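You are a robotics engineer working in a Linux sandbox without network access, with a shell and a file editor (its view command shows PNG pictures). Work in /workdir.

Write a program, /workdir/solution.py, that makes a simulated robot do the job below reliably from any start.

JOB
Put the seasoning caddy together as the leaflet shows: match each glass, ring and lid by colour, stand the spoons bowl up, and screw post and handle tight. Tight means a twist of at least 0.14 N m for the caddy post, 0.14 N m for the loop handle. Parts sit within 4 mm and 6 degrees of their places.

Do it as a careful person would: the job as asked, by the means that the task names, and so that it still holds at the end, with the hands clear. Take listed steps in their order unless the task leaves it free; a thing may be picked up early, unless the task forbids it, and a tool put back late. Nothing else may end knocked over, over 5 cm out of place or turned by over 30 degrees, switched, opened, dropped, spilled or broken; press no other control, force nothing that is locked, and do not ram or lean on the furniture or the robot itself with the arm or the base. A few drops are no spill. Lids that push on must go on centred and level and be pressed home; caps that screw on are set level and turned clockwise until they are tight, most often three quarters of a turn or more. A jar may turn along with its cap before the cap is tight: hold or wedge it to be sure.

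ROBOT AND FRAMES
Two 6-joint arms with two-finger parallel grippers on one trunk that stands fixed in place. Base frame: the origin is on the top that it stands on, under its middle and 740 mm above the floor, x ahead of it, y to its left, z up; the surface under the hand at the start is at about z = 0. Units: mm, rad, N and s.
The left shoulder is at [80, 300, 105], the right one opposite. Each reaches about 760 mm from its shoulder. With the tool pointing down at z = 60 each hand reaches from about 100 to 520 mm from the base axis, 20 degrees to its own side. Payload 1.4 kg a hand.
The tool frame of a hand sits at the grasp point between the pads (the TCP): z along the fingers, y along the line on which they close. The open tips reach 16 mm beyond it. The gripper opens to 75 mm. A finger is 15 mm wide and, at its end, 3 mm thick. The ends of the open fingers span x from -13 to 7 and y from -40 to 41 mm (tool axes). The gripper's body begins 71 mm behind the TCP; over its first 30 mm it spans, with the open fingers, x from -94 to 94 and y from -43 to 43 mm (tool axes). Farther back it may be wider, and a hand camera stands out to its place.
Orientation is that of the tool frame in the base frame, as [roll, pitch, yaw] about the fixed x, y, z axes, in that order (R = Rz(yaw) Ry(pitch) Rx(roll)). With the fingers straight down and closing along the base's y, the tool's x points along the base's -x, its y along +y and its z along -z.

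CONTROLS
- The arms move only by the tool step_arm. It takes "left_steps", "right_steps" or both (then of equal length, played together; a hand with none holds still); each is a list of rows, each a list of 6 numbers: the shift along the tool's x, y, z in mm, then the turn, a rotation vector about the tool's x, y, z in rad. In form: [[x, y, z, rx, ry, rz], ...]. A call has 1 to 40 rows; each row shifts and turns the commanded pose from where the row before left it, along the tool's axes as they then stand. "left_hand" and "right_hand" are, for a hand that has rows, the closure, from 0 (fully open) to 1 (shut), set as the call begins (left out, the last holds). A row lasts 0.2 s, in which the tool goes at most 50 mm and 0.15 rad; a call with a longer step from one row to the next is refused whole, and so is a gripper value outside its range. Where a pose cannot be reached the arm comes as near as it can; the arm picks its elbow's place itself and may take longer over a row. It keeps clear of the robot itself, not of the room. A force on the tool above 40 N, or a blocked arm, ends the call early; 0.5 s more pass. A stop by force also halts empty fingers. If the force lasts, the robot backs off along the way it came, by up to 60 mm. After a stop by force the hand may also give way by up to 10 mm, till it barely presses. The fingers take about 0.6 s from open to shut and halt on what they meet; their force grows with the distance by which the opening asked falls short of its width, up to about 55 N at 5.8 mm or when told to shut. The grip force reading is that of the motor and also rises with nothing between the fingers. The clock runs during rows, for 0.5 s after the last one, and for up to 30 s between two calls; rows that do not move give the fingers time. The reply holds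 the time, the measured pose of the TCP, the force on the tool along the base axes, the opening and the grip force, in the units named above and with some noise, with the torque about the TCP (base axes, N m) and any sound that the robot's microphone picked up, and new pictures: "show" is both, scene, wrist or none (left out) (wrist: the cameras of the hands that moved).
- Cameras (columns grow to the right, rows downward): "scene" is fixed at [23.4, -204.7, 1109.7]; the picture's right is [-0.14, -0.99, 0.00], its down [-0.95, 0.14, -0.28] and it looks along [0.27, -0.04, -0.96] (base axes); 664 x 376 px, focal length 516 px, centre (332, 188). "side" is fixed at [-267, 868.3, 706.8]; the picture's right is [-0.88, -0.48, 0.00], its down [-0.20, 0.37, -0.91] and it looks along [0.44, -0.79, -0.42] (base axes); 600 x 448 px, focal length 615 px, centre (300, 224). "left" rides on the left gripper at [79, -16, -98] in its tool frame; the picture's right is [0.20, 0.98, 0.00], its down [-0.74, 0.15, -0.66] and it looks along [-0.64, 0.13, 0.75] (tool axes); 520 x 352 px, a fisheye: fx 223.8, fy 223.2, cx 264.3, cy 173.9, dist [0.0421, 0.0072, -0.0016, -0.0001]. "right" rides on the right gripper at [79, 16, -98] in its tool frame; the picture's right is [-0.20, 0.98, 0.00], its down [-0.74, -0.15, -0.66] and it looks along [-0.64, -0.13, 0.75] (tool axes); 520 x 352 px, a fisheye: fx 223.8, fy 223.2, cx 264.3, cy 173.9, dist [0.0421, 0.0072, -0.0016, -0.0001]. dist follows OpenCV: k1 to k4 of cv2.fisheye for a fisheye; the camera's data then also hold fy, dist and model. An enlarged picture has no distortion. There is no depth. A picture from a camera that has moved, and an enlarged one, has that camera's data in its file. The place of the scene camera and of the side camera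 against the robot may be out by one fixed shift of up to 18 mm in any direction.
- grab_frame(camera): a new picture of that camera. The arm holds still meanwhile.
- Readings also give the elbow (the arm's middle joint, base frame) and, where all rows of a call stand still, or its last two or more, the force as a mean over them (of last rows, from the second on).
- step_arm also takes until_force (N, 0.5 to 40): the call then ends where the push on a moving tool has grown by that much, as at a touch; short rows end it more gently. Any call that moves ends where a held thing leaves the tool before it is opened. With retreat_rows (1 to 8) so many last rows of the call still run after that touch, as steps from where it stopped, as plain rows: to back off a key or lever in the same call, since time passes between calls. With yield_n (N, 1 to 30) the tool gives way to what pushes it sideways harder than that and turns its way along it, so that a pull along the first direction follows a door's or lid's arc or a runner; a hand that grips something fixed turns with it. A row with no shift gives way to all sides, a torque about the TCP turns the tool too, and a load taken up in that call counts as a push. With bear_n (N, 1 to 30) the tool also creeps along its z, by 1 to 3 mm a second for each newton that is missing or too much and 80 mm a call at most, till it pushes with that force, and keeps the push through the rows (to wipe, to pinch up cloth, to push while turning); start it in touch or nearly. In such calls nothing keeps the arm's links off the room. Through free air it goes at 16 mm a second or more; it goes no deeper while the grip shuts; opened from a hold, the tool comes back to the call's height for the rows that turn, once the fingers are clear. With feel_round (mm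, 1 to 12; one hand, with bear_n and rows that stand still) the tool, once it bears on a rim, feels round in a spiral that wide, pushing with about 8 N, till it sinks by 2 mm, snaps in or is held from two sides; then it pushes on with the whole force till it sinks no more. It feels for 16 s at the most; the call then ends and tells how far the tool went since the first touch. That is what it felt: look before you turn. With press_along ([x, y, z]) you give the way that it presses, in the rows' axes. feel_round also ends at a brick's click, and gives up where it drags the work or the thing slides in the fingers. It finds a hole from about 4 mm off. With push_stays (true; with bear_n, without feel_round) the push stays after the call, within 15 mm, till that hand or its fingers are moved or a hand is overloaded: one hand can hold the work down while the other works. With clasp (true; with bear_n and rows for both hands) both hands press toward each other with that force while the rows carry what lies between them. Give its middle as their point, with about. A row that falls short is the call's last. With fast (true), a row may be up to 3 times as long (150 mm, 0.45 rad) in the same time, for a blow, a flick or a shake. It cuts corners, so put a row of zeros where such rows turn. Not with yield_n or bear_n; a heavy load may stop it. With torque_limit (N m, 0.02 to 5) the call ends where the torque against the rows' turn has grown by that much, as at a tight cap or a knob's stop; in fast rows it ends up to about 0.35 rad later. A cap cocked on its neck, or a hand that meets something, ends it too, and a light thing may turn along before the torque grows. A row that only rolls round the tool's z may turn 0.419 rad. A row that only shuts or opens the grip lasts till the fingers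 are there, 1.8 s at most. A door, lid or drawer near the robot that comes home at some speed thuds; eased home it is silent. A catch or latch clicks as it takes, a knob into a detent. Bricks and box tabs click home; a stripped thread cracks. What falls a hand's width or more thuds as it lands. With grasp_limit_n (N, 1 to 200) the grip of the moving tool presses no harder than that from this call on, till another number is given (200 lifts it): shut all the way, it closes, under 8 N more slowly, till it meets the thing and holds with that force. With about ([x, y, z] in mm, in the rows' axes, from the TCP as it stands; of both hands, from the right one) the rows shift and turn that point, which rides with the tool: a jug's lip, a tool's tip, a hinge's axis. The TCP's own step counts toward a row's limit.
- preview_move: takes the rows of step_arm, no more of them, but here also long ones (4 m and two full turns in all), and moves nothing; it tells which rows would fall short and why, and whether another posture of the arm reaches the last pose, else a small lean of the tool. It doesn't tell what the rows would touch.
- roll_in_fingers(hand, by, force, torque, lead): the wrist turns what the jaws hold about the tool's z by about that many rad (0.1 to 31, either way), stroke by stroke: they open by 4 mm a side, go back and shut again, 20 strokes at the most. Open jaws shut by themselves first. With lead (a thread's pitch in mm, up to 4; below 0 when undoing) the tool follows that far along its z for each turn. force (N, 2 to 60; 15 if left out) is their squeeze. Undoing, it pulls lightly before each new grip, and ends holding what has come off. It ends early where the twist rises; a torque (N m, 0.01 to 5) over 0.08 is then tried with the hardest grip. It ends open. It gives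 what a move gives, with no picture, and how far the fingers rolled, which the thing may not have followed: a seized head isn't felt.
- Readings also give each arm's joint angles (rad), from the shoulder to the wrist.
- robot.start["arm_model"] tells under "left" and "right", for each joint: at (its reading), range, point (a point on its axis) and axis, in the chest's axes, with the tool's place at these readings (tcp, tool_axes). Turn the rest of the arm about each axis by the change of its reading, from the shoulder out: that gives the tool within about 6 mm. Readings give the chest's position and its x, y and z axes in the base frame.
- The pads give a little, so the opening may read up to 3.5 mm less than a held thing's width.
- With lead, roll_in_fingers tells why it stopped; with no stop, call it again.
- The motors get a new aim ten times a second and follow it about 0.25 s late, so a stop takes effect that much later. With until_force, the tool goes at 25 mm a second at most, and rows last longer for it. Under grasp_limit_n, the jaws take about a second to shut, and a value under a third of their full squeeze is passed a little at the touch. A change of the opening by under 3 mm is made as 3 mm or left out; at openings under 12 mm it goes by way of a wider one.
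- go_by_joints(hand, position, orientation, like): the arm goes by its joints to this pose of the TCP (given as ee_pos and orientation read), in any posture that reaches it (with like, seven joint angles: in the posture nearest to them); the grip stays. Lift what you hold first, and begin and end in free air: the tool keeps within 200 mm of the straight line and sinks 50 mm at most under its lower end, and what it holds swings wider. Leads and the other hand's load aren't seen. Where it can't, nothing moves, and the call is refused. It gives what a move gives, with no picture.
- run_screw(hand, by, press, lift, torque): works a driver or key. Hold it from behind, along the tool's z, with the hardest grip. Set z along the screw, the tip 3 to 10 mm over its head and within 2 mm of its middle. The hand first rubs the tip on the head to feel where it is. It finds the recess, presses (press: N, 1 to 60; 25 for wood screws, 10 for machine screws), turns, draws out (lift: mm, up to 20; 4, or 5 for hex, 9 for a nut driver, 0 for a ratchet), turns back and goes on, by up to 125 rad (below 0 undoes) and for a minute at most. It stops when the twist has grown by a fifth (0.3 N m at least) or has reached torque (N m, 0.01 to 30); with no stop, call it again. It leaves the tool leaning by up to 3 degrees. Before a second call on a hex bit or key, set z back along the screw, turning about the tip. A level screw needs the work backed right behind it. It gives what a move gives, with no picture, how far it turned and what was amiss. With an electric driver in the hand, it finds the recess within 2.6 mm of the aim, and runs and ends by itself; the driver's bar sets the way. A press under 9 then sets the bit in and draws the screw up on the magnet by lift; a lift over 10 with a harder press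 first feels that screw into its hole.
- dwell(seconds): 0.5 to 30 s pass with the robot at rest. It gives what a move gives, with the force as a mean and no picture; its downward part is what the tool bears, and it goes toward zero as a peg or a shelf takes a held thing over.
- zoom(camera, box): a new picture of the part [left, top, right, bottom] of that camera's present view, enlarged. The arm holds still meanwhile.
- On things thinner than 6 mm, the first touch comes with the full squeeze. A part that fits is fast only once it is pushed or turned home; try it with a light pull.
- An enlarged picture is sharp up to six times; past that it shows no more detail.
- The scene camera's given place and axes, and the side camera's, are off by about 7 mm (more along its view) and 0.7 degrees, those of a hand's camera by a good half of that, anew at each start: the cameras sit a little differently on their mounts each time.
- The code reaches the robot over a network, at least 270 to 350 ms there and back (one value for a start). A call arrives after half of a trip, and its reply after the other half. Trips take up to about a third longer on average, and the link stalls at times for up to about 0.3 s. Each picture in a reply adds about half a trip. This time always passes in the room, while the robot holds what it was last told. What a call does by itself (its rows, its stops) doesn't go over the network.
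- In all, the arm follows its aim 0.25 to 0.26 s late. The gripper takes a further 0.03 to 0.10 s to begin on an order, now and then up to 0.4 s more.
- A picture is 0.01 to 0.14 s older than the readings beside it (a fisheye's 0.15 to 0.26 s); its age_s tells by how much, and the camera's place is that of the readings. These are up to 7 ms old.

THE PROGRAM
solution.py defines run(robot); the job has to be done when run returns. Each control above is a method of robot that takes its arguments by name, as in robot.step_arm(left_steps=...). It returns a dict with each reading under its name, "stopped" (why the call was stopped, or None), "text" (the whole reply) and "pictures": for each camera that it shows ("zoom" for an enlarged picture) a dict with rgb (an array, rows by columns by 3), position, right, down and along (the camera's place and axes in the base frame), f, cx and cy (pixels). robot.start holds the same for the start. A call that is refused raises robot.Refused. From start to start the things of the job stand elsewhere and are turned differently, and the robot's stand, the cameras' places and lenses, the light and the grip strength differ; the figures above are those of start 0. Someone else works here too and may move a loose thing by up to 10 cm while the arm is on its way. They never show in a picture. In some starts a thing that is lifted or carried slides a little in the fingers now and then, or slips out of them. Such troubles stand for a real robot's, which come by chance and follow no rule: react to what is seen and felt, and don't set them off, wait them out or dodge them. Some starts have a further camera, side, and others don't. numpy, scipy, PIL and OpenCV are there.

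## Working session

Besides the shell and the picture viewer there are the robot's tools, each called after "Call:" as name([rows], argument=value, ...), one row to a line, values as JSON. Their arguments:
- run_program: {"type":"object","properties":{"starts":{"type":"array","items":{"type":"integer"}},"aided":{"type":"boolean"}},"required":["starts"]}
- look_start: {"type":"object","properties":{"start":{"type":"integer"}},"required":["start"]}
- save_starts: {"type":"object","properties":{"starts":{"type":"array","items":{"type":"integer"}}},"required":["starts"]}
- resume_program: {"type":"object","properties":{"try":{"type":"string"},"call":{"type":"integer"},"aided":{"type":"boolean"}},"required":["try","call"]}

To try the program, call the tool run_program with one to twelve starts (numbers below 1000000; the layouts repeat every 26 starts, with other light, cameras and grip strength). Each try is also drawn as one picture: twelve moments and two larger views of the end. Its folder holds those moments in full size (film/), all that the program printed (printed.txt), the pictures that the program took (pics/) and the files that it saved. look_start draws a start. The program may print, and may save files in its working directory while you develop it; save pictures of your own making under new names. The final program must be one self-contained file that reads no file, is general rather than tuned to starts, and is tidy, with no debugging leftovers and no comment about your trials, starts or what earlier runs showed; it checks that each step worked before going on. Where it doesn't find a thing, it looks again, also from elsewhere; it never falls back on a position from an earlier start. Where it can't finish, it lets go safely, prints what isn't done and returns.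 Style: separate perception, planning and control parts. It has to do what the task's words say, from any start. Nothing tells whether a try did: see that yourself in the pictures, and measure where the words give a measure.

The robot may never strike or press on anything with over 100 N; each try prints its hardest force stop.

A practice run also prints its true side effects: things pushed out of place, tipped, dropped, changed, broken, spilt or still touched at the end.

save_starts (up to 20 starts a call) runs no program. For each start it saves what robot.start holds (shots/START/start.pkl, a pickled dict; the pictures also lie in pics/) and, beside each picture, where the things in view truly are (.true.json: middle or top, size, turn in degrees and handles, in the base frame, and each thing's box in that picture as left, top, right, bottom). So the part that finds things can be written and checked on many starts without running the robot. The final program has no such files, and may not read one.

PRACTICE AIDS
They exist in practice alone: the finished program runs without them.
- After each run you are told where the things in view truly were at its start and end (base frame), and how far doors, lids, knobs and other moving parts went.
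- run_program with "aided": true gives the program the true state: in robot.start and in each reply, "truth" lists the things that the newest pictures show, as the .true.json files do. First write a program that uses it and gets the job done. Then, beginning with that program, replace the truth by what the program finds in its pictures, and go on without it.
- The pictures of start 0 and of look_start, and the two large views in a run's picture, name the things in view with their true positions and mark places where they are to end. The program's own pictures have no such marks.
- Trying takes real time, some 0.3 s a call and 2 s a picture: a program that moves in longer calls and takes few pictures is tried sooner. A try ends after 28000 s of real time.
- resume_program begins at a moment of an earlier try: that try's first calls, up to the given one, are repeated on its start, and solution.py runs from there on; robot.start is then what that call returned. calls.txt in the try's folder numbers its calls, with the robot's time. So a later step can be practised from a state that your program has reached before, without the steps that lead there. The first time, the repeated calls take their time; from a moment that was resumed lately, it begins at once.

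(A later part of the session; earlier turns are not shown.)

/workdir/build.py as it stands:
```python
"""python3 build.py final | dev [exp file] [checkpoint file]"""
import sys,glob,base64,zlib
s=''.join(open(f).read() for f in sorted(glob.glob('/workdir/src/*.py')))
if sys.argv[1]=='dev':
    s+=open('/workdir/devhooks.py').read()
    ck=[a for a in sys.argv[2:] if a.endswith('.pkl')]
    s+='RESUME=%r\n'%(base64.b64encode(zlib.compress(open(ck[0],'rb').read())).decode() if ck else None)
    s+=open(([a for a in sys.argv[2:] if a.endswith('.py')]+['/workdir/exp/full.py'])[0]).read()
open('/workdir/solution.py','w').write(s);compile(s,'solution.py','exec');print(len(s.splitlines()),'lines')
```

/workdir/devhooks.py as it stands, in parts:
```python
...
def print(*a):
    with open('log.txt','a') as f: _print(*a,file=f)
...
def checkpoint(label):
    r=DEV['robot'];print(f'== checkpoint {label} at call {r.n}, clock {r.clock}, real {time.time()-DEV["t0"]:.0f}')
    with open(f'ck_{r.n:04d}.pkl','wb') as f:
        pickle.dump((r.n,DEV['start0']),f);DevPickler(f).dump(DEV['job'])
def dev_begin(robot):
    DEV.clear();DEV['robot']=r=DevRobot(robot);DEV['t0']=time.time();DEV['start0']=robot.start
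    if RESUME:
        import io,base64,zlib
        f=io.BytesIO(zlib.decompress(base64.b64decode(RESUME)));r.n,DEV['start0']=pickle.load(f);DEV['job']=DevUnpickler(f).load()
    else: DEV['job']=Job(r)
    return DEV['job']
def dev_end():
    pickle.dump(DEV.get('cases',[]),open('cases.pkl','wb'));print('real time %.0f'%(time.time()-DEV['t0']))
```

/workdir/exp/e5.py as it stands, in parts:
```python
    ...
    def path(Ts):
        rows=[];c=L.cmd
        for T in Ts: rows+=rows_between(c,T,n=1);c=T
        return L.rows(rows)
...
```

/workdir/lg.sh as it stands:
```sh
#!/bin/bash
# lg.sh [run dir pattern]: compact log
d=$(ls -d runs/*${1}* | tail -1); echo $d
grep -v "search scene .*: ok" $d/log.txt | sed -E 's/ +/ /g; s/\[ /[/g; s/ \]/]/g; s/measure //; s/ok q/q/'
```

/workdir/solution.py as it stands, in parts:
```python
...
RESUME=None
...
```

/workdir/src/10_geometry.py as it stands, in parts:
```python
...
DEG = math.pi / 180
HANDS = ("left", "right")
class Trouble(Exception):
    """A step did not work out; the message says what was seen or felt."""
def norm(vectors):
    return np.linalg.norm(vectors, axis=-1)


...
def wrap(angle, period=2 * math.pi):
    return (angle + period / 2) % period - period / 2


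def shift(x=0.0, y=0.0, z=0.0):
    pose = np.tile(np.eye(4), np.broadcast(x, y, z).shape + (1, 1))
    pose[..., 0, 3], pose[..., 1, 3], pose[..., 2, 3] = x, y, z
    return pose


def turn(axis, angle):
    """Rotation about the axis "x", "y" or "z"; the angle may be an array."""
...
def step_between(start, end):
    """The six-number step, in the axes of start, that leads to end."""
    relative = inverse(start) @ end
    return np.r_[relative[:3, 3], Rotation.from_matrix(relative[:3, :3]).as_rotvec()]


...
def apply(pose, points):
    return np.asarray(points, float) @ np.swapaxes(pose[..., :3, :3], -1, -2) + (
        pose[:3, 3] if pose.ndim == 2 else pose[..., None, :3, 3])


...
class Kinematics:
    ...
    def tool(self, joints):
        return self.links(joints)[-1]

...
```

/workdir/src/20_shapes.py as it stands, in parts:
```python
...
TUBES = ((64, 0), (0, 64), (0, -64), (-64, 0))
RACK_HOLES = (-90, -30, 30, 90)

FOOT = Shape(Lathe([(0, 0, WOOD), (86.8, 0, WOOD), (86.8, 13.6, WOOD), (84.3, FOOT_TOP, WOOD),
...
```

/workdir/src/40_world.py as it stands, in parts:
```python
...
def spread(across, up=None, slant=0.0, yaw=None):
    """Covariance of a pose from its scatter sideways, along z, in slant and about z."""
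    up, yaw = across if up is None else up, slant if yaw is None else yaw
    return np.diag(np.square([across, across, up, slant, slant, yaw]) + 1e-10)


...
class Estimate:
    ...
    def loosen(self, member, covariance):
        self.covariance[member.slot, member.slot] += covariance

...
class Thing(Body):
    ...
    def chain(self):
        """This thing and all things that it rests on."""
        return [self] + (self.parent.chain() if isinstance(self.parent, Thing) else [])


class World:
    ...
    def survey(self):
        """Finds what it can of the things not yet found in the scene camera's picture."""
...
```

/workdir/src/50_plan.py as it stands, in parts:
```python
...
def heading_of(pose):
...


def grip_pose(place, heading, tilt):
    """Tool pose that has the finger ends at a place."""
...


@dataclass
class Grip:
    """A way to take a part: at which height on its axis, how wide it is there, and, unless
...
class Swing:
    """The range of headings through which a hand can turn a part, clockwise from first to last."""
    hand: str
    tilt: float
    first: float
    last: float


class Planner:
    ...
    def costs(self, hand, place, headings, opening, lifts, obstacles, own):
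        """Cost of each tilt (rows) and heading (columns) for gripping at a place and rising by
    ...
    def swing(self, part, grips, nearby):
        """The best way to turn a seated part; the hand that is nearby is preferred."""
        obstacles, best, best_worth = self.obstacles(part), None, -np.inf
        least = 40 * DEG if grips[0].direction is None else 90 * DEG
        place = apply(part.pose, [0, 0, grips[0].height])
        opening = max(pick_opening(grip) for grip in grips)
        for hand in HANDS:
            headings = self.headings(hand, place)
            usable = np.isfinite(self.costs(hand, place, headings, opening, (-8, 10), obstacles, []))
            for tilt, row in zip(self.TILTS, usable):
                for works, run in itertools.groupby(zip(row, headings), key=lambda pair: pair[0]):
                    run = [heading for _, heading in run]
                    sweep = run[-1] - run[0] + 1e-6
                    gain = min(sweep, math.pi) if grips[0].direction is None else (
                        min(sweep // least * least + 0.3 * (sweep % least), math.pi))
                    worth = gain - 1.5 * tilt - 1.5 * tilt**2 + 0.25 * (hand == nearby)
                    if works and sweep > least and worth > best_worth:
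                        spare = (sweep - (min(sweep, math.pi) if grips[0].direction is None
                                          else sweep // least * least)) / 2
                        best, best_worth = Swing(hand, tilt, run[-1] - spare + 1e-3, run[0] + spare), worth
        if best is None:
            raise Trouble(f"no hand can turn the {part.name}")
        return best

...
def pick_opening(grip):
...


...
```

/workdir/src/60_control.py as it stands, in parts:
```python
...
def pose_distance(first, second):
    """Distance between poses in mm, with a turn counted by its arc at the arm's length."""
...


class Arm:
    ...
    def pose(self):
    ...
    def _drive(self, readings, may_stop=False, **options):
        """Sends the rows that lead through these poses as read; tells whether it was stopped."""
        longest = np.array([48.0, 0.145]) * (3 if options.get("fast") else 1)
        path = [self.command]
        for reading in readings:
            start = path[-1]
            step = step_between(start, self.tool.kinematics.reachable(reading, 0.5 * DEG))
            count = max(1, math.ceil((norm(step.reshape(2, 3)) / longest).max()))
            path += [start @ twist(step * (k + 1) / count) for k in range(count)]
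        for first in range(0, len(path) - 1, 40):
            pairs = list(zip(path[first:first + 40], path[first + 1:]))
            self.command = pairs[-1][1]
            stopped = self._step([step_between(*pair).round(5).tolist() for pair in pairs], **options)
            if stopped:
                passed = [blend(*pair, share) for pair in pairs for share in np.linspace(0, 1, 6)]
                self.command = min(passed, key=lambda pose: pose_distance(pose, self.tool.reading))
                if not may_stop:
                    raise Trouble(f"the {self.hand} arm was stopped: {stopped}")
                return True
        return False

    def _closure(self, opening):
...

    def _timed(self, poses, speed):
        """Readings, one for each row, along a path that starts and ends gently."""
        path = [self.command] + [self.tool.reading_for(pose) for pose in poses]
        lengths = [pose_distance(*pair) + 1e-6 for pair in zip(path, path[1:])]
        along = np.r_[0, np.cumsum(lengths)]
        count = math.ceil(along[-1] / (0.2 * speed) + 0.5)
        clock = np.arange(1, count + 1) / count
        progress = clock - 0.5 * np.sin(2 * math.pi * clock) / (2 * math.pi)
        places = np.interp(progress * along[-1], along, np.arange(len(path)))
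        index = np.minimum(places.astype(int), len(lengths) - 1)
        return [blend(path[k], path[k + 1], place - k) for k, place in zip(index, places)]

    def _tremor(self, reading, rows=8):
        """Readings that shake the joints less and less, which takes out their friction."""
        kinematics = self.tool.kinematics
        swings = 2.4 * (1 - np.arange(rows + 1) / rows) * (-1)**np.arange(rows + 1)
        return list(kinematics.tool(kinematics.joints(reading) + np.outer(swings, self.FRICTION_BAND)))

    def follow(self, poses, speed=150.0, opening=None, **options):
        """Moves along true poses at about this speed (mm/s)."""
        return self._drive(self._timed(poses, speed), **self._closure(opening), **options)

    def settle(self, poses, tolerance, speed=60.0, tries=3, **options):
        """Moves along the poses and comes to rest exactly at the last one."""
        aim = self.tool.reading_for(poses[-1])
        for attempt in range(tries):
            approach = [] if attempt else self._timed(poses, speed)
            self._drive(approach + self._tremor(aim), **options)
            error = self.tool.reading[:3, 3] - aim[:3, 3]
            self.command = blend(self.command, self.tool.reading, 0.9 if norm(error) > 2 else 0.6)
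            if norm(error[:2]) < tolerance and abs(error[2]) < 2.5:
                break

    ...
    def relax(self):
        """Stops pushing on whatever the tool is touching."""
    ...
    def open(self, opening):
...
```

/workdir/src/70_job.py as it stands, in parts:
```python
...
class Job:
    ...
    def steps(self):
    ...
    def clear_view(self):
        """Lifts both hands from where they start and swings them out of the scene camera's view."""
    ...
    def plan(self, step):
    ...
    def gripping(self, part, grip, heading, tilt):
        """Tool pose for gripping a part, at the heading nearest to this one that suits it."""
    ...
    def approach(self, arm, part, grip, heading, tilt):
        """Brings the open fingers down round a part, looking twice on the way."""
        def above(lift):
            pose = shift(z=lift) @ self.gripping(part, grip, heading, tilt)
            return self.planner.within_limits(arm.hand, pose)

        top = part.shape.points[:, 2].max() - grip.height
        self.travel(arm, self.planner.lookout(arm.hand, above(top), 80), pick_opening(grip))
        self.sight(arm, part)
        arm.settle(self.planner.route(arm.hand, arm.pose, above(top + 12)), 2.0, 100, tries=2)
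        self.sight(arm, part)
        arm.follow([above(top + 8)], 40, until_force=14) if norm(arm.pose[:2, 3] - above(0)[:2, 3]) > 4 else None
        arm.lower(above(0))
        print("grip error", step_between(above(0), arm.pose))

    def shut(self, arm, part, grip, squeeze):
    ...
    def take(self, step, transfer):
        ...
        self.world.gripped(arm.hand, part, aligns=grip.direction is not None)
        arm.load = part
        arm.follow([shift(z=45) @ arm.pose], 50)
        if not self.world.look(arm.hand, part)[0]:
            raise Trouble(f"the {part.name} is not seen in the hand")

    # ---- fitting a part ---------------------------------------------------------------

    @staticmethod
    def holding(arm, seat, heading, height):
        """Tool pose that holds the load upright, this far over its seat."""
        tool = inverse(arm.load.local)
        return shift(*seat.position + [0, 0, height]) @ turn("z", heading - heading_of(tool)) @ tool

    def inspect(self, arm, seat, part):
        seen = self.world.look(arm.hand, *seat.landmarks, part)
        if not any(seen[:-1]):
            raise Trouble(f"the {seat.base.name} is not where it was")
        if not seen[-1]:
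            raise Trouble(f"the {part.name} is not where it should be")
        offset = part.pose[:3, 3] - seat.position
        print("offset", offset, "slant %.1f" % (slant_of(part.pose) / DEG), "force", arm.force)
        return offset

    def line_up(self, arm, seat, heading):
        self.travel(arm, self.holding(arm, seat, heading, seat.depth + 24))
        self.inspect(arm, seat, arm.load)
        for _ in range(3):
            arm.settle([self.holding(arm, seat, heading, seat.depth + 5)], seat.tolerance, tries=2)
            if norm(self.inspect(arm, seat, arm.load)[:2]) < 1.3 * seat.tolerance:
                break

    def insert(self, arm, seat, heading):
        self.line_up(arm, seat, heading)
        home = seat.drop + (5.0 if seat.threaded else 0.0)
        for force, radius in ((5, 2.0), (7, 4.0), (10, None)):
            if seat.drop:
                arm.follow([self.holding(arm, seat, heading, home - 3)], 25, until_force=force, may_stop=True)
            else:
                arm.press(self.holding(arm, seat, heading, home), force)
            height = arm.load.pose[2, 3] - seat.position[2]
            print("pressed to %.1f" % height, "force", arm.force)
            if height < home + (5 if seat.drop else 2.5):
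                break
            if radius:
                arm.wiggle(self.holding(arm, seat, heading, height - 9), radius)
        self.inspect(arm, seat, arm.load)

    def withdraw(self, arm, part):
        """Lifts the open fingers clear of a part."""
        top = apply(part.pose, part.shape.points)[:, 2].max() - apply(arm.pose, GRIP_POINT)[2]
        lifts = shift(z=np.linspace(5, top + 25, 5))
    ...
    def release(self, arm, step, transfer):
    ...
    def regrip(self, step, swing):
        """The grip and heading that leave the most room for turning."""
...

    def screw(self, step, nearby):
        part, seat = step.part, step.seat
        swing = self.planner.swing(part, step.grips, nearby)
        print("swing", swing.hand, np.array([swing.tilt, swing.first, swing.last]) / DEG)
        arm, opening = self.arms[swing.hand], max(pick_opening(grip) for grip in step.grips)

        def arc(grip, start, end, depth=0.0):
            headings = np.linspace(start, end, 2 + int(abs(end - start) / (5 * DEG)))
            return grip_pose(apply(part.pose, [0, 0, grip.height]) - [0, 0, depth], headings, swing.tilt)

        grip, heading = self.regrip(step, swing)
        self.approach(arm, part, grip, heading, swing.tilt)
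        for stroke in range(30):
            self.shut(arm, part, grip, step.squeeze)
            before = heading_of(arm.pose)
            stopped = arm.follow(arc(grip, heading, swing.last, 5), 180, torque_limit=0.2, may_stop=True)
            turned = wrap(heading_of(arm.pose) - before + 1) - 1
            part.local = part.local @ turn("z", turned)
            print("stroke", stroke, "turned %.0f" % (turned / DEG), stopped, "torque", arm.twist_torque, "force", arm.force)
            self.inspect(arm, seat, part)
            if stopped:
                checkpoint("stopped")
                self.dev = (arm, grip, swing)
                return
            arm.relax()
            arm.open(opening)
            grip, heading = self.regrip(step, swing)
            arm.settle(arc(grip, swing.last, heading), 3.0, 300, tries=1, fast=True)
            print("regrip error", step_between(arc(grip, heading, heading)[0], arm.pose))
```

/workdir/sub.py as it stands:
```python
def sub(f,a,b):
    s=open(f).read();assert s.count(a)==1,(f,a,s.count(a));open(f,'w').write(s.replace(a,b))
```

```bash
cd /workdir && cat > /tmp/edit1.py <<'EOF'
import sys; sys.path.insert(0,'/workdir')
from sub import sub
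sub('src/50_plan.py','''    """The range of headings through which a hand can turn a part, clockwise from first to last."""
    hand: str
    tilt: float
    first: float
    last: float
''','''    """The range of headings through which a hand can turn a part, clockwise from first to last,
    and the heading and tilt at which it can come down on the part and rise from it."""
    hand: str
    tilt: float
    first: float
    last: float
    entry: tuple
''')
sub('src/50_plan.py','''            usable = np.isfinite(self.costs(hand, place, headings, opening, (-8, 10), obstacles, []))
''','''            entries = self.costs(hand, place, headings, opening, (0, 20, 45, 70), obstacles, [])
            steep, turned = np.unravel_index(entries.argmin(), entries.shape)
            usable = np.isfinite(self.costs(hand, place, headings, opening, (-8, 6), obstacles, [])
                                 + entries.min())
''')
sub('src/50_plan.py','''best, best_worth = Swing(hand, tilt, run[-1] - spare + 1e-3, run[0] + spare), worth''','''best_worth, best = worth, Swing(hand, tilt, run[-1] - spare + 1e-3, run[0] + spare,
                                                        (headings[turned], self.TILTS[steep]))''')
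s=open('src/70_job.py').read()
a=s.index('    def screw(self, step, nearby):')
s=s[:a]+'''    @staticmethod
    def round_about(part, grip, start, end, depth=0.0):
        """Tool poses about a part's axis from one (heading, tilt) to another."""
        headings, tilts = np.linspace(start, end, 2 + int(norm(np.subtract(end, start)) / (5 * DEG))).T
        return grip_pose(apply(part.pose, [0, 0, grip.height]) - [0, 0, depth], headings, tilts)

    def screw(self, step, nearby):
        part, seat = step.part, step.seat
        swing = self.planner.swing(part, step.grips, nearby)
        print("swing", swing.hand, np.array([swing.tilt, swing.first, swing.last, *swing.entry]) / DEG)
        arm, loose = self.arms[swing.hand], Grip(step.grips[0].height, step.grips[0].width)
        self.approach(arm, part, loose, *swing.entry)
        stance = swing.entry
        for stroke in range(30):
            grip, heading = self.regrip(step, swing)
            if stroke == 0:
                arm.follow(self.round_about(part, grip, stance, (stance[0], swing.tilt)), 150)
            arm.settle(self.round_about(part, grip, (stance[0], swing.tilt), (heading, swing.tilt)), 3.0, 300,
                       tries=1, fast=True)
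            print("regrip error", step_between(self.gripping(part, grip, heading, swing.tilt), arm.pose))
            self.shut(arm, part, grip, step.squeeze)
            before = heading_of(arm.pose)
            stopped = arm.follow(self.round_about(part, grip, (heading, swing.tilt), (swing.last, swing.tilt), 5),
                                 180, torque_limit=0.2, may_stop=True)
            turned = wrap(heading_of(arm.pose) - before + 1) - 1
            stance = (heading + turned, swing.tilt)
            part.local = part.local @ turn("z", turned)
            print("stroke", stroke, "turned %.0f" % (turned / DEG), stopped, "torque", arm.twist_torque, "force", arm.force)
            self.inspect(arm, seat, part)
            if stopped:
                self.dev = (arm, grip, swing)
                checkpoint("stopped")
                return
            arm.relax()
            arm.open(pick_opening(loose))
'''
s=s.replace('''        arm.follow([above(top + 8)], 40, until_force=14) if norm(arm.pose[:2, 3] - above(0)[:2, 3]) > 4 else None
''','''        if norm(arm.pose[:2, 3] - above(0)[:2, 3]) > 4:
            arm.follow([above(top + 8)], 40)
''')
open('src/70_job.py','w').write(s)
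EOF
python3 /tmp/edit1.py && cat > exp/e2.py <<'EOF'
def run(robot):
    job=dev_begin(robot)
    try:
        step=list(job.steps())[1];t=job.dev;arm=job.arms[t.hand];seat=step.seat;part=step.part;h=t.place_heading
        job.screw(step,t.hand)
        arm,grip,swing=job.dev
        p=seat.position
        for k in range(12):
            c=shift(z=-15 if k==0 else 0)@arm.command;arm._drive([shift(*p)@turn('z',-b*DEG)@shift(*-p)@c for b in (1.5,3)])
            print('torque',arm.twist_torque,arm.force,'heading %.1f %.1f'%(heading_of(arm.pose)/DEG,heading_of(arm.command)/DEG))
            if k%2: job.inspect(arm,seat,part)
            if arm.twist_torque>.9: break
    except Exception: print(traceback.format_exc())
    finally: dev_end()
EOF
python3 build.py dev exp/e2.py runs/015_start3/ck_0068.pkl; tail -22 runs/015_start3/calls.txt | cut -c1-150
```

```text
1905 lines
56 146.0 s step_arm
57 146.4 s zoom
58 150.9 s step_arm
59 151.3 s zoom
60 152.8 s step_arm
61 153.2 s zoom
62 157.4 s step_arm
63 157.8 s zoom
64 160.6 s step_arm
65 161.0 s zoom
66 163.0 s step_arm
67 165.1 s step_arm
68 165.4 s zoom
69 169.3 s step_arm
70 169.7 s zoom
71 174.2 s step_arm
72 176.9 s step_arm
73 177.3 s zoom
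74 179.6 s step_arm
75 184.4 s step_arm
76 185.5 s step_arm
77 187.3 s step_arm
```

Call:
resume_program(try="015_start3", call=68, aided=true)

```text
start 3: the program ran to its end; ended at 387 s after 88 calls; force stops 0; side effects: caddy post is still touched; picture: runs/016_start3/film.png
truly, at the start (base frame, mm): caddy foot middle [385.0, 2.0, 40.0], turned -104.0 degrees; chilli flakes glass middle [439.0, -155.0, 38.0], turned -110.0 degrees; red lid middle [454.0, -249.0, 15.0], turned -111.0 degrees; seasoning spoon middle [308.0, -436.0, 63.0], turned -76.0 degrees; sugar glass middle [345.0, -175.0, 38.0], turned -104.0 degrees; white lid middle [353.0, -262.0, 15.0], turned -71.0 degrees; seasoning spoon middle [367.0, -421.0, 63.0], turned -76.0 degrees; fish sauce glass middle [134.0, 101.0, 38.0], turned -73.0 degrees; yellow lid middle [214.0, 248.0, 15.0], turned -82.0 degrees; seasoning spoon middle [425.0, -407.0, 63.0], turned -76.0 degrees; vinegar glass middle [247.0, -156.0, 38.0], turned -106.0 degrees; green lid middle [183.0, -258.0, 15.0], turned -92.0 degrees; seasoning spoon middle [483.0, -392.0, 63.0], turned -76.0 degrees; ring frame middle [400.0, 219.0, 26.0], turned -84.0 degrees; caddy post middle [375.0, 396.0, 44.0], turned -63.0 degrees; loop handle middle [459.0, 439.0, 51.0], turned -63.0 degrees
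truly, at the end (base frame, mm): caddy foot middle [385.0, 2.0, 40.0], turned -105.0 degrees; chilli flakes glass middle [439.0, -155.0, 38.0], turned -110.0 degrees; red lid middle [454.0, -249.0, 15.0], turned -111.0 degrees; seasoning spoon middle [308.0, -436.0, 63.0], turned -76.0 degrees; sugar glass middle [345.0, -175.0, 38.0], turned -104.0 degrees; white lid middle [353.0, -262.0, 15.0], turned -71.0 degrees; seasoning spoon middle [367.0, -421.0, 63.0], turned -76.0 degrees; fish sauce glass middle [134.0, 101.0, 38.0], turned -73.0 degrees; yellow lid middle [214.0, 248.0, 15.0], turned -82.0 degrees; seasoning spoon middle [425.0, -407.0, 63.0], turned -76.0 degrees; vinegar glass middle [247.0, -156.0, 38.0], turned -106.0 degrees; green lid middle [183.0, -258.0, 15.0], turned -92.0 degrees; seasoning spoon middle [483.0, -392.0, 63.0], turned -76.0 degrees; ring frame middle [385.0, 1.0, 42.0], turned -80.0 degrees; caddy post middle [385.0, 2.0, 100.0], turned -115.0 degrees; loop handle middle [458.0, 439.0, 51.0], turned -63.0 degrees
```

```bash
cd /workdir && ./lg.sh | cut -c1-200 | grep -v "ring frame\|left foot" | head -120; cat runs/016_start3/printed.txt
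```

```text
runs/016_start3
swing left [15. 26.98 -113.08 -43.08 25.]
 [70] left post: q 0.83 d [-0.1 0.4 0.5] [0.1 0.1 0.] m0 slant 0.5 T[385 2 105] y-91 t0 err[-2.4 -2.9 -1.6]
 [72] left post: q 0.82 d [-0.3 0.1 0.6] [-0.1 -0.2 -0.] m1 slant 0.4 T[385 2 105] y-91 t0 err[-1.6 -2.4 -1.4]
grip error [-0.32 0.24 1.99 0. 0. -0.]
regrip error [-0.82 -0.54 -1.34 0. -0. -0.]
width 21.1 42.2
stroke 0 turned -139 False torque 0.02 force [0.8 -0.1 2.8]
 [78] left post: q 0.87 d [-0.9 -0.1 -0.1] [-0.1 0.1 -0.] m1 slant 0.5 T[385 2 105] y130 t0 err[-2.2 -2.6 -1.5]
offset [0.84 -0.16 3.41] slant 0.5 force [0.8 -0.1 2.8]
regrip error [0.88 -0.46 -2.26 0. 0. 0.]
width 20.5 42.6
stroke 1 turned -139 False torque 0.05 force [0.7 0.5 2.5]
 [84] left post: q 0.78 d [-0.2 -0.1 -0.4] [-0.1 0.1 -0.] m0 slant 0.5 T[385 2 104] y-8 t0 err[-2.4 -2.4 -0.5]
offset [0.78 -0.09 3.41] slant 0.5 force [0.7 0.5 2.5]
regrip error [-0.7 -1.1 0.23 -0. -0. 0.]
width 20.9 42.3
stroke 2 turned -139 False torque 0.02 force [-2. 1.4 -0.2]
 [90] left post: q 0.85 d [0.2 0.4 -0.3] [0. 0.1 0.] m1 slant 0.5 T[385 2 104] y-149 t0 err[-2.1 -1.9 -0.6]
offset [0.81 -0. 3.38] slant 0.5 force [-2. 1.4 -0.2]
regrip error [-1.52 -0.01 -0.69 0. -0. -0.01]
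width 20.9 44.5
stroke 3 turned -140 False torque 0.02 force [-0.5 -1.5 1.1]
 [96] left post: q 0.88 d [-0.4 0.1 -0.5] [-0.3 0. -0.] m1 slant 0.6 T[385 2 103] y72 t0 err[-2. -1.7 0.3]
offset [0.7 0.07 3.25] slant 0.6 force [-0.5 -1.5 1.1]
regrip error [-1.8 0.29 -1.73 0. -0. -0.]
width 20.5 42.1
stroke 4 turned -140 False torque 0.07 force [0. 1.4 0.9]
 [102] left post: q 0.79 d [0. 0.2 -0.7] [-0.2 0.1 0.] m2 slant 0.5 T[385 2 103] y-67 t0 err[-2. -1.7 0.2]
offset [0.72 0.13 3.12] slant 0.5 force [0. 1.4 0.9]
regrip error [0.27 -0.24 -1.79 -0. 0. 0.]
width 20.9 42.0
stroke 5 turned -139 False torque 0.02 force [-2.5 1.8 -0.7]
 [108] left post: q 0.84 d [-0. 0.3 -0.9] [-0.1 -0.1 0.] m2 slant 0.6 T[385 2 102] y152 t0 err[-2. -1.4 1.1]
offset [0.7 0.2 3.01] slant 0.6 force [-2.5 1.8 -0.7]
regrip error [0.33 -0.24 1.84 -0. 0. 0.]
width 20.9 42.0
stroke 6 turned -140 False torque 0.04 force [-2. 1.7 -0.5]
 [114] left post: q 0.83 d [-0.1 0.1 -0.9] [0.2 -0.1 0.] m3 slant 0.6 T[385 2 102] y14 t0 err[-2.1 -1.3 0.9]
offset [0.68 0.26 2.85] slant 0.6 force [-2. 1.7 -0.5]
regrip error [-0.2 0.67 -2.8 -0. 0. 0.]
width 20.7 41.6
stroke 7 turned -139 False torque 0.05 force [-1.2 2.1 -1.3]
 [120] left post: q 0.77 d [0.1 0. -1.3] [-0.2 0. 0.] m5 slant 0.5 T[385 2 101] y-126 t0 err[-1.8 -1.3 1.6]
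offset [0.7 0.25 2.51] slant 0.5 force [-1.2 2.1 -1.3]
regrip error [-1.3 -0.01 -1. 0. -0. 0.]
width 20.9 45.4
stroke 8 turned -139 False torque 0.03 force [-0.1 1. 0.5]
 [126] left post: q 0.85 d [-0.5 -0.1 -1.1] [-0.2 -0.1 -0.] m3 slant 0.6 T[384 2 101] y94 t0 err[-0.5 -0.1 0.8]
offset [0.74 0.96 1.78] slant 0.6 force [-0.1 1. 0.5]
regrip error [-0.67 0.18 0.28 -0. -0. -0.]
width 20.8 44.7
stroke 9 turned -139 False torque 0.04 force [0. -1.9 2.4]
 [132] left post: q 0.85 d [-0.2 -0.6 -1.1] [-0.1 -0.2 -0.] m3 slant 0.6 T[385 2 100] y-42 t0 err[-1.4 -0.2 1.6]
offset [0.7 1.04 1.5] slant 0.6 force [0. -1.9 2.4]
regrip error [0.38 -0.27 -0.54 0. 0. 0.]
width 20.7 41.0
 [137] TEXT stopped in row 13 (left hand): the torque grew by the amount asked; the commanded pose is now the measured one
stroke 10 turned -59 True torque -0.02 force [0.4 0.2 0.]
 [138] left post: q 0.81 d [-0.7 -0.6 -1.3] [-0. -0.4 -0.] m5 slant 0.3 T[385 2 100] y-103 t0 err[-2.2 -1.1 1.2]
offset [0.66 0.99 1.12] slant 0.3 force [0.4 0.2 0.]
== checkpoint stopped at call 138, clock 362.8, real 391
torque 0.29 [-1.8 1. 3.1] heading -33.1 -36.6
torque 0.27 [-0.4 0.1 4.4] heading -35.6 -39.6
 [141] left post: q 0.84 d [-0.1 -0.4 -1.1] [0.1 0.1 -0.] m3 slant 0.3 T[385 2 100] y-107 t0 err[-2.5 -1.2 0.4]
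offset [0.1 0.58 0.35] slant 0.3 force [-0.4 0.1 4.4]
torque 0.33 [-0.9 1. 4.5] heading -38.2 -42.6
torque 0.36 [-1. 0.6 5.] heading -40.6 -45.6
 [144] left post: q 0.82 d [0.4 -0.2 -0.5] [-0.2 -0. -0.] m1 slant 0.2 T[385 2 100] y-112 t0 err[-2.5 -1.2 0.2]
offset [0.18 0.49 0.16] slant 0.2 force [-1. 0.6 5.]
torque 0.5 [-0.4 0.9 4.9] heading -43.3 -48.6
torque 0.36 [-1.3 0.4 3.6] heading -47.0 -51.6
 [147] left post: q 0.81 d [0.2 -0.5 -0.4] [-0.4 0. -0.] m1 slant 0.2 T[385 2 100] y-114 t0 err[-2.4 -1.1 0.1]
offset [0.21 0.41 0.08] slant 0.2 force [-1.3 0.4 3.6]
torque 0.32 [-1.8 0.5 3.3] heading -50.3 -54.6
torque 0.33 [-0.2 0.2 4.3] heading -53.7 -57.6
 [150] left post: q 0.84 d [0.2 -0.3 -0.2] [-0.2 0.3 -0.] m1 slant 0.2 T[385 2 100] y-114 t0 err[-2.3 -1. 0.2]
offset [0.17 0.35 0.09] slant 0.2 force [-0.2 0.2 4.3]
torque 0.22 [-1. 0.7 5.2] heading -56.9 -60.6
torque 0.14 [-0.1 0.9 5.3] heading -60.1 -63.6
 [153] left post: q 0.87 d [0.2 -0.4 -0.3] [0.2 0.3 -0.] m1 slant 0.2 T[385 2 100] y-115 t0 err[-2.2 -0.9 0.1]
offset [0.16 0.28 0.05] slant 0.2 force [-0.1 0.9 5.3]
torque 0.08 [-0.8 0.9 4.9] heading -63.5 -66.6
torque 0.12 [-1.4 1.9 3.4] heading -66.6 -69.6
 [156] left post: q 0.87 d [0.3 -0.5 -0.5] [0.2 0.1 -0.] m1 slant 0.3 T[385 2 100] y-115 t0 err[-2.1 -0.9 0.1]
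offset [0.17 0.25 0.01] slant 0.3 force [-1.4 1.9 3.4]
real time 449
```

```bash
cd /workdir && sed -n 1,24p runs/016_start3/trace.txt | cut -c1-210; tail -26 runs/016_start3/trace.txt | grep step_arm | cut -c1-200
```

```text
69 step_arm clock 168.1 dt 168.1 real 2.8 cpu 0.0 left rows 6 {'left_hand': 0.41333333333333333} pos [366.9  17.9 244.8] lag [ 0.12 -0.16  1.87] F [-1.9, 2.5, -1.7] M [-0.03, 0.02, 0.06] open 43.6
70 zoom clock 168.1 dt 0.0 real 2.2 cpu 0.0 left
71 step_arm clock 172.9 dt 4.8 real 4.6 cpu 0.4 left rows 15 {} pos [386.6   2.2 161.8] lag [ 1.59  0.23 -2.16] F [-0.4, 0.4, 0.2] M [0.0, 0.01, -0.01] open 43.6
72 zoom clock 172.9 dt 0.0 real 2.9 cpu 0.0 left
73 step_arm clock 176.8 dt 3.9 real 3.5 cpu 0.5 left rows 10 {'until_force': 14} pos [385.9   0.6 118.9] lag [ 0.99 -0.59 -0.12] F [0.4, -1.2, 0.4] M [0.0, 0.04, -0.02] open 43.6
74 step_arm clock 178.3 dt 1.5 real 1.6 cpu 0.0 left rows 3 {} pos [387.2  -0.5 125.7] lag [ 0.75 -0.24  4.19] F [-1.0, 2.3, -1.0] M [0.0, -0.02, -0.02] open 43.6
75 step_arm clock 182.4 dt 4.1 real 4.3 cpu 0.0 left rows 16 {'fast': True} pos [385.6  -3.1 123.1] lag [ 0.63 -0.27  1.52] F [-0.7, 0.9, -0.6] M [0.01, -0.06, 0.04] open 43.6
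76 step_arm clock 184.1 dt 1.7 real 3.2 cpu 0.0 left rows 1 {'grasp_limit_n': 45, 'left_hand': 1.0} pos [385.   -1.8 124.6] lag [-0.35  1.19  2.11] F [0.6, -0.9, 1.7] M [0.13, 0.07, -0.01] open 21.1
77 step_arm clock 190.6 dt 6.5 real 14.4 cpu 0.0 left rows 28 {'torque_limit': 0.2} pos [387.   -3.4 123.8] lag [-2.44 -2.88  7.2 ] F [0.8, -0.1, 2.8] M [0.03, 0.13, 0.02] open 21.1
78 zoom clock 190.6 dt 0.0 real 2.5 cpu 0.0 left
79 step_arm clock 193.1 dt 2.5 real 4.3 cpu 0.8 left rows 1 {} pos [386.7  -3.5 123.8] lag [-1.61 -0.67  1.42] F [-1.6, 0.2, 1.1] M [-0.06, 0.06, 0.01] open 21.1
80 step_arm clock 194.3 dt 1.2 real 2.7 cpu 0.0 left rows 1 {'left_hand': 0.41333333333333333} pos [386.7  -3.6 123.8] lag [-1.61 -0.77  1.42] F [-1.3, 0.6, -0.6] M [-0.01, 0.0, 0.02] open 43.9
81 step_arm clock 199.6 dt 5.3 real 6.3 cpu 0.0 left rows 22 {'fast': True} pos [383.3  -4.2 122. ] lag [-1.08 -1.05  1.95] F [1.8, -1.1, 0.5] M [-0.02, 0.0, 0.0] open 43.9
82 step_arm clock 201.2 dt 1.6 real 2.4 cpu 0.0 left rows 1 {'grasp_limit_n': 45, 'left_hand': 1.0} pos [383.3  -2.8 122.4] lag [-0.11  1.29  0.59] F [1.2, -1.1, 1.6] M [0.04, 0.0, 0.01] open 20.5
83 step_arm clock 209.3 dt 8.1 real 18.4 cpu 0.0 left rows 28 {'torque_limit': 0.2} pos [387.1  -2.3 121.5] lag [-2.01 -1.17  6.4 ] F [0.7, 0.5, 2.5] M [0.16, 0.56, 0.05] open 20.5
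84 zoom clock 209.3 dt 0.0 real 2.8 cpu 0.0 left
85 step_arm clock 211.8 dt 2.5 real 4.4 cpu 0.9 left rows 1 {} pos [386.9  -2.7 121.6] lag [-1.38 -0.44  1.41] F [-1.7, 1.3, -0.2] M [-0.08, 0.02, 0.04] open 20.5
86 step_arm clock 213.1 dt 1.3 real 2.1 cpu 0.0 left rows 1 {'left_hand': 0.41333333333333333} pos [387.3  -2.3 121.7] lag [-0.98 -0.04  1.51] F [-0.2, 0.0, 0.8] M [-0.01, 0.04, 0.03] open 43.6
87 step_arm clock 218.4 dt 5.3 real 6.0 cpu 0.0 left rows 22 {'fast': True} pos [385.1  -4.  119.7] lag [ 1.15 -0.66  0.02] F [-0.9, 0.7, -0.4] M [0.0, -0.03, -0.03] open 43.6
88 step_arm clock 220.1 dt 1.7 real 2.7 cpu 0.0 left rows 1 {'grasp_limit_n': 45, 'left_hand': 1.0} pos [385.2  -1.7 118.5] lag [ 0.56  2.04 -1.19] F [0.6, -1.0, 0.5] M [0.0, 0.01, 0.02] open 20.9
89 step_arm clock 226.5 dt 6.4 real 14.0 cpu 0.0 left rows 28 {'torque_limit': 0.2} pos [387.8  -2.3 117.6] lag [-0.98 -0.86  2.87] F [-2.0, 1.4, -0.2] M [-0.02, 0.15, 0.02] open 20.9
90 zoom clock 226.5 dt 0.0 real 2.9 cpu 0.0 left
91 step_arm clock 228.9 dt 2.4 real 3.9 cpu 0.9 left rows 1 {} pos [387.4  -2.8 117.9] lag [-1.06 -0.24  0.72] F [-0.7, 0.2, 0.1] M [0.02, 0.11, 0.01] open 20.9
92 step_arm clock 230.2 dt 1.3 real 1.8 cpu 0.0 left rows 1 {'left_hand': 0.41333333333333333} pos [388.6  -3.9 118. ] lag [ 0.14 -1.34  0.82] F [1.1, -0.6, 1.1] M [-0.03, 0.0, 0.02] open 43.9
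131 step_arm clock 347.7 dt 6.6 real 23.1 cpu 0.0 left rows 28 {'torque_limit': 0.2} pos [387.3  -3.  117.1] lag [-1.99 -2.64  5.06] F [0.0, -1.9, 2.4] M [0.12, 0.31, 0.04] open 20.7
133 step_arm clock 350.2 dt 2.5 real 6.9 cpu 1.0 left rows 1 {} pos [386.6  -3.7 117.2] lag [-1.8  -1.04  0.99] F [-0.8, 0.7, -0.3] M [0.1, 0.25, -0.01] open 20.7
134 step_arm clock 351.5 dt 1.3 real 2.5 cpu 0.0 left rows 1 {'left_hand': 0.41333333333333333} pos [386.6  -3.7 117.2] lag [-1.8  -1.04  0.99] F [-1.7, 1.3, -1.0] M [-0.01, 0.02, -0.01] open 43.7
135 step_arm clock 356.8 dt 5.3 real 4.9 cpu 0.0 left rows 22 {'fast': True} pos [384.2  -2.6 117.2] lag [-0.33 -0.46  0.42] F [-0.6, 1.1, -1.4] M [-0.03, -0.03, -0.02] open 43.7
136 step_arm clock 358.7 dt 1.9 real 2.9 cpu 0.0 left rows 1 {'grasp_limit_n': 45, 'left_hand': 1.0} pos [384.1  -2.3 117.3] lag [-0.23  0.11  0.27] F [-1.8, 2.1, -0.4] M [-0.09, -0.11, 0.01] open 20.
137 step_arm clock 362.8 dt 4.1 real 9.2 cpu 0.0 left rows 28 {'torque_limit': 0.2} pos [386.1  -1.5 117.4] lag [-3.28 -1.29  5.58] F [0.4, 0.2, 0.0] M [0.0, -0.04, -0.02] open 20.5
139 step_arm clock 365.4 dt 2.6 real 4.8 cpu 0.8 left rows 2 {} pos [386.   -1.7 116.5] lag [ 0.18 -1.74 19.67] F [-1.8, 1.0, 3.1] M [0.03, 0.03, 0.29] open 20.5
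140 step_arm clock 366.6 dt 1.2 real 2.7 cpu 0.0 left rows 2 {} pos [386.   -1.8 116.6] lag [ 0.17 -1.64 19.77] F [-0.4, 0.1, 4.4] M [-0.01, 0.0, 0.27] open 20.5
142 step_arm clock 369.1 dt 2.5 real 4.3 cpu 0.7 left rows 2 {} pos [385.8  -2.1 116.7] lag [-0.02 -1.75 19.87] F [-0.9, 1.0, 4.5] M [0.0, 0.0, 0.33] open 20.5
143 step_arm clock 370.5 dt 1.4 real 2.8 cpu 0.0 left rows 2 {} pos [386.   -2.  116.5] lag [ 0.19 -1.45 19.67] F [-1.0, 0.6, 5.0] M [0.04, 0.02, 0.36] open 20.5
145 step_arm clock 373.1 dt 2.6 real 4.8 cpu 0.7 left rows 2 {} pos [385.9  -2.4 116.7] lag [ 0.11 -1.65 19.87] F [-0.4, 0.9, 4.9] M [-0.04, 0.08, 0.5] open 20.7
146 step_arm clock 374.4 dt 1.3 real 2.0 cpu 0.0 left rows 2 {} pos [385.9  -3.1 116.8] lag [ 0.15 -2.15 19.97] F [-1.3, 0.4, 3.6] M [-0.01, 0.03, 0.36] open 20.8
148 step_arm clock 377.0 dt 2.6 real 3.5 cpu 0.7 left rows 2 {} pos [386.4  -2.8 116.6] lag [ 0.69 -1.66 19.77] F [-1.8, 0.5, 3.3] M [0.01, 0.03, 0.32] open 20.9
149 step_arm clock 378.4 dt 1.4 real 2.8 cpu 0.0 left rows 2 {} pos [386.4  -3.9 116.8] lag [ 0.75 -2.57 19.97] F [-0.2, 0.2, 4.3] M [-0.06, 0.09, 0.33] open 21.1
151 step_arm clock 381.1 dt 2.7 real 3.4 cpu 0.7 left rows 2 {} pos [387.7  -3.3 116.6] lag [ 2.11 -1.78 19.77] F [-1.0, 0.7, 5.2] M [-0.07, 0.08, 0.22] open 20.9
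152 step_arm clock 382.4 dt 1.3 real 2.4 cpu 0.0 left rows 2 {} pos [387.1  -4.3 116.7] lag [ 1.59 -2.6  19.87] F [-0.1, 0.9, 5.3] M [-0.04, 0.08, 0.14] open 20.9
154 step_arm clock 384.7 dt 2.3 real 3.8 cpu 0.6 left rows 2 {} pos [387.3  -5.4 116.5] lag [ 1.87 -3.52 19.67] F [-0.8, 0.9, 4.9] M [-0.05, 0.09, 0.08] open 20.7
155 step_arm clock 386.0 dt 1.3 real 2.4 cpu 0.0 left rows 2 {} pos [387.3  -5.3 116.4] lag [ 1.96 -3.24 19.57] F [-1.4, 1.9, 3.4] M [-0.1, 0.13, 0.12] open 20.5
```

View /workdir/runs/016_start3/v0141.jpg

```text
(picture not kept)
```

```bash
cd /workdir && cat > /tmp/edit2.py <<'EOF'
import sys; sys.path.insert(0,'/workdir')
from sub import sub
sub('src/60_control.py','''                self.command = min(passed, key=lambda pose: pose_distance(pose, self.tool.reading))
''','''                if "now the measured" in self.reply["text"]:
                    passed = [self.tool.reading]
                self.command = min(passed, key=lambda pose: pose_distance(pose, self.tool.reading))
''')
sub('src/60_control.py','''    def settle(self, poses, tolerance, speed=60.0, tries=3, **options):''','''    def settle(self, poses, tolerance, speed=60.0, tries=3, rows=8, **options):''')
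sub('src/60_control.py','''self._drive(approach + self._tremor(aim), **options)''','''self._drive(approach + self._tremor(aim, rows), **options)''')
sub('src/60_control.py','''def _tremor(self, reading, rows=8):''','''def _tremor(self, reading, rows):''')
s=open('src/70_job.py').read()
a=s.index('    def screw(self, step, nearby):')
s=s[:a]+'''    def stroke(self, arm, step, swing, stance, speed):
        """Goes back round a part with open fingers, grips it and turns it clockwise. Gives the
        angle turned, the stance at the end, and whether the twist stopped it."""
        part, (grip, heading) = step.part, self.regrip(step, swing)
        arm.settle(self.round_about(part, grip, stance, (heading, swing.tilt)), 3.0, 400,
                   tries=1, rows=4, fast=True)
        print("regrip error", step_between(self.gripping(part, grip, heading, swing.tilt), arm.pose))
        self.shut(arm, part, grip, HARDEST_GRIP)
        before = heading_of(arm.pose)
        path = self.round_about(part, grip, (heading, swing.tilt), (swing.last, swing.tilt), depth=5)
        stopped = arm.follow(path, speed, torque_limit=TIGHT_TWIST, may_stop=True, steady=True)
        turned = 1 - wrap(heading_of(arm.pose) - before + 1)
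        print("stroke turned %.0f" % (turned / DEG), stopped, "torque", arm.twist_torque, "force", arm.force)
        arm.open(max(pick_opening(grip) for grip in step.grips))
        self.world.screwed(part, turned)
        return turned, (heading - turned, swing.tilt), stopped

    def screw(self, step):
        """Turns a seated part until the twist has twice stopped the hand, with the part right down."""
        part, seat = step.part, step.seat
        swing = self.planner.swing(part, step.grips, set(HANDS) - self.parked)
        print("swing", swing.hand, np.array([swing.tilt, swing.first, swing.last, *swing.entry]) / DEG)
        arm, loose = self.arms[swing.hand], Grip(step.grips[0].height, step.grips[0].width)
        self.approach(arm, part, loose, *swing.entry)
        stance, snug, tight, total = (swing.entry[0], swing.tilt), False, False, 0.0
        arm.follow(self.round_about(part, loose, swing.entry, stance))
        while not tight and total < MOST_TURNS * 2 * math.pi:
            turned, stance, stopped = self.stroke(arm, step, swing, stance, 100 if snug else 210)
            down = self.inspect(arm, seat, part)[2] < 1.5
            snug, tight = stopped and down, stopped and down and snug and turned < 30 * DEG
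            total += max(turned, 1.0)
        back = (swing.entry[0], swing.tilt)
        arm.follow([*self.round_about(part, loose, stance, back),
                    *self.round_about(part, loose, back, swing.entry)], 200)
        self.withdraw(arm, part)
        if not tight:
            raise Trouble(f"the {part.name} does not get tight")

    # ---- the whole job ----------------------------------------------------------------

    def perform(self, step):
        transfer = self.plan(step)
        arm = self.arms[transfer.hand]
        self.take(step, transfer)
        self.insert(arm, step.seat, transfer.place_heading)
        self.release(arm, step, transfer)
        if step.seat.threaded:
            checkpoint("screw")
            self.screw(step)
'''
s=s.replace('''@dataclass
class Step:''','''HARDEST_GRIP, TIGHT_TWIST, MOST_TURNS = 60.0, 0.22, 7


@dataclass
class Step:''')
open('src/70_job.py','w').write(s)
sub('src/50_plan.py','''0.25 * (hand == nearby)''','''0.25 * (hand in nearby)''')
sub('src/50_plan.py','''the hand that is nearby is preferred''','''a hand that is nearby is preferred''')
sub('src/60_control.py','''    def _timed(self, poses, speed):
        """Readings, one for each row, along a path that starts and ends gently."""''','''    def _timed(self, poses, speed, steady=False):
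        """Readings, one for each row, along a path; unless steady, it starts and ends gently."""''')
sub('src/60_control.py','''progress = clock - 0.5 * np.sin(2 * math.pi * clock) / (2 * math.pi)''','''progress = clock if steady else clock - 0.5 * np.sin(2 * math.pi * clock) / (2 * math.pi)''')
sub('src/60_control.py','''    def follow(self, poses, speed=150.0, opening=None, **options):''','''    def follow(self, poses, speed=150.0, opening=None, steady=False, **options):''')
sub('src/60_control.py','''return self._drive(self._timed(poses, speed), **self._closure(opening), **options)''','''return self._drive(self._timed(poses, speed, steady), **self._closure(opening), **options)''')
open('src/40_world.py','a').write('''
    def screwed(self, thing, angle):
        """A thing on a thread has been turned clockwise by this angle."""
        thing.local = thing.local @ shift(z=-THREAD_PITCH * angle / (2 * math.pi)) @ turn("z", -angle)
        self.estimate.loosen(thing, spread(0.1, 0.3, 0.1 * DEG, 4 * DEG * bool(thing.yaw_range)))
        self.estimate.loosen(thing.chain()[-1], spread(0.5, 0, 0, 0.5 * DEG * bool(thing.chain()[-1].yaw_range)))
''')
sub('src/20_shapes.py','''RACK_HOLES = (-90, -30, 30, 90)
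''','''RACK_HOLES, THREAD_PITCH = (-90, -30, 30, 90), 1.25
''')
EOF
python3 /tmp/edit2.py && cat > exp/full.py <<'EOF'
FIRST,LAST=0,99
def run(robot):
    job=dev_begin(robot)
    try:
        if not RESUME: job.clear_view();job.world.survey()
        for k,step in enumerate(job.steps()):
            if FIRST<=k<=LAST:
                checkpoint(f'{k} {step.part.name}');job.perform(step)
        checkpoint('end')
    except Exception: print(traceback.format_exc())
    finally: dev_end()
EOF
cat > exp/e3.py <<'EOF'
def run(robot):
    job=dev_begin(robot)
    try:
        steps=list(job.steps())
        job.screw(steps[1])
        for k,step in enumerate(steps):
            if 2<=k:
                checkpoint(f'{k} {step.part.name}');job.perform(step)
        checkpoint('end')
    except Exception: print(traceback.format_exc())
    finally: dev_end()
EOF
python3 build.py dev exp/full.py
```

```text
1933 lines
```

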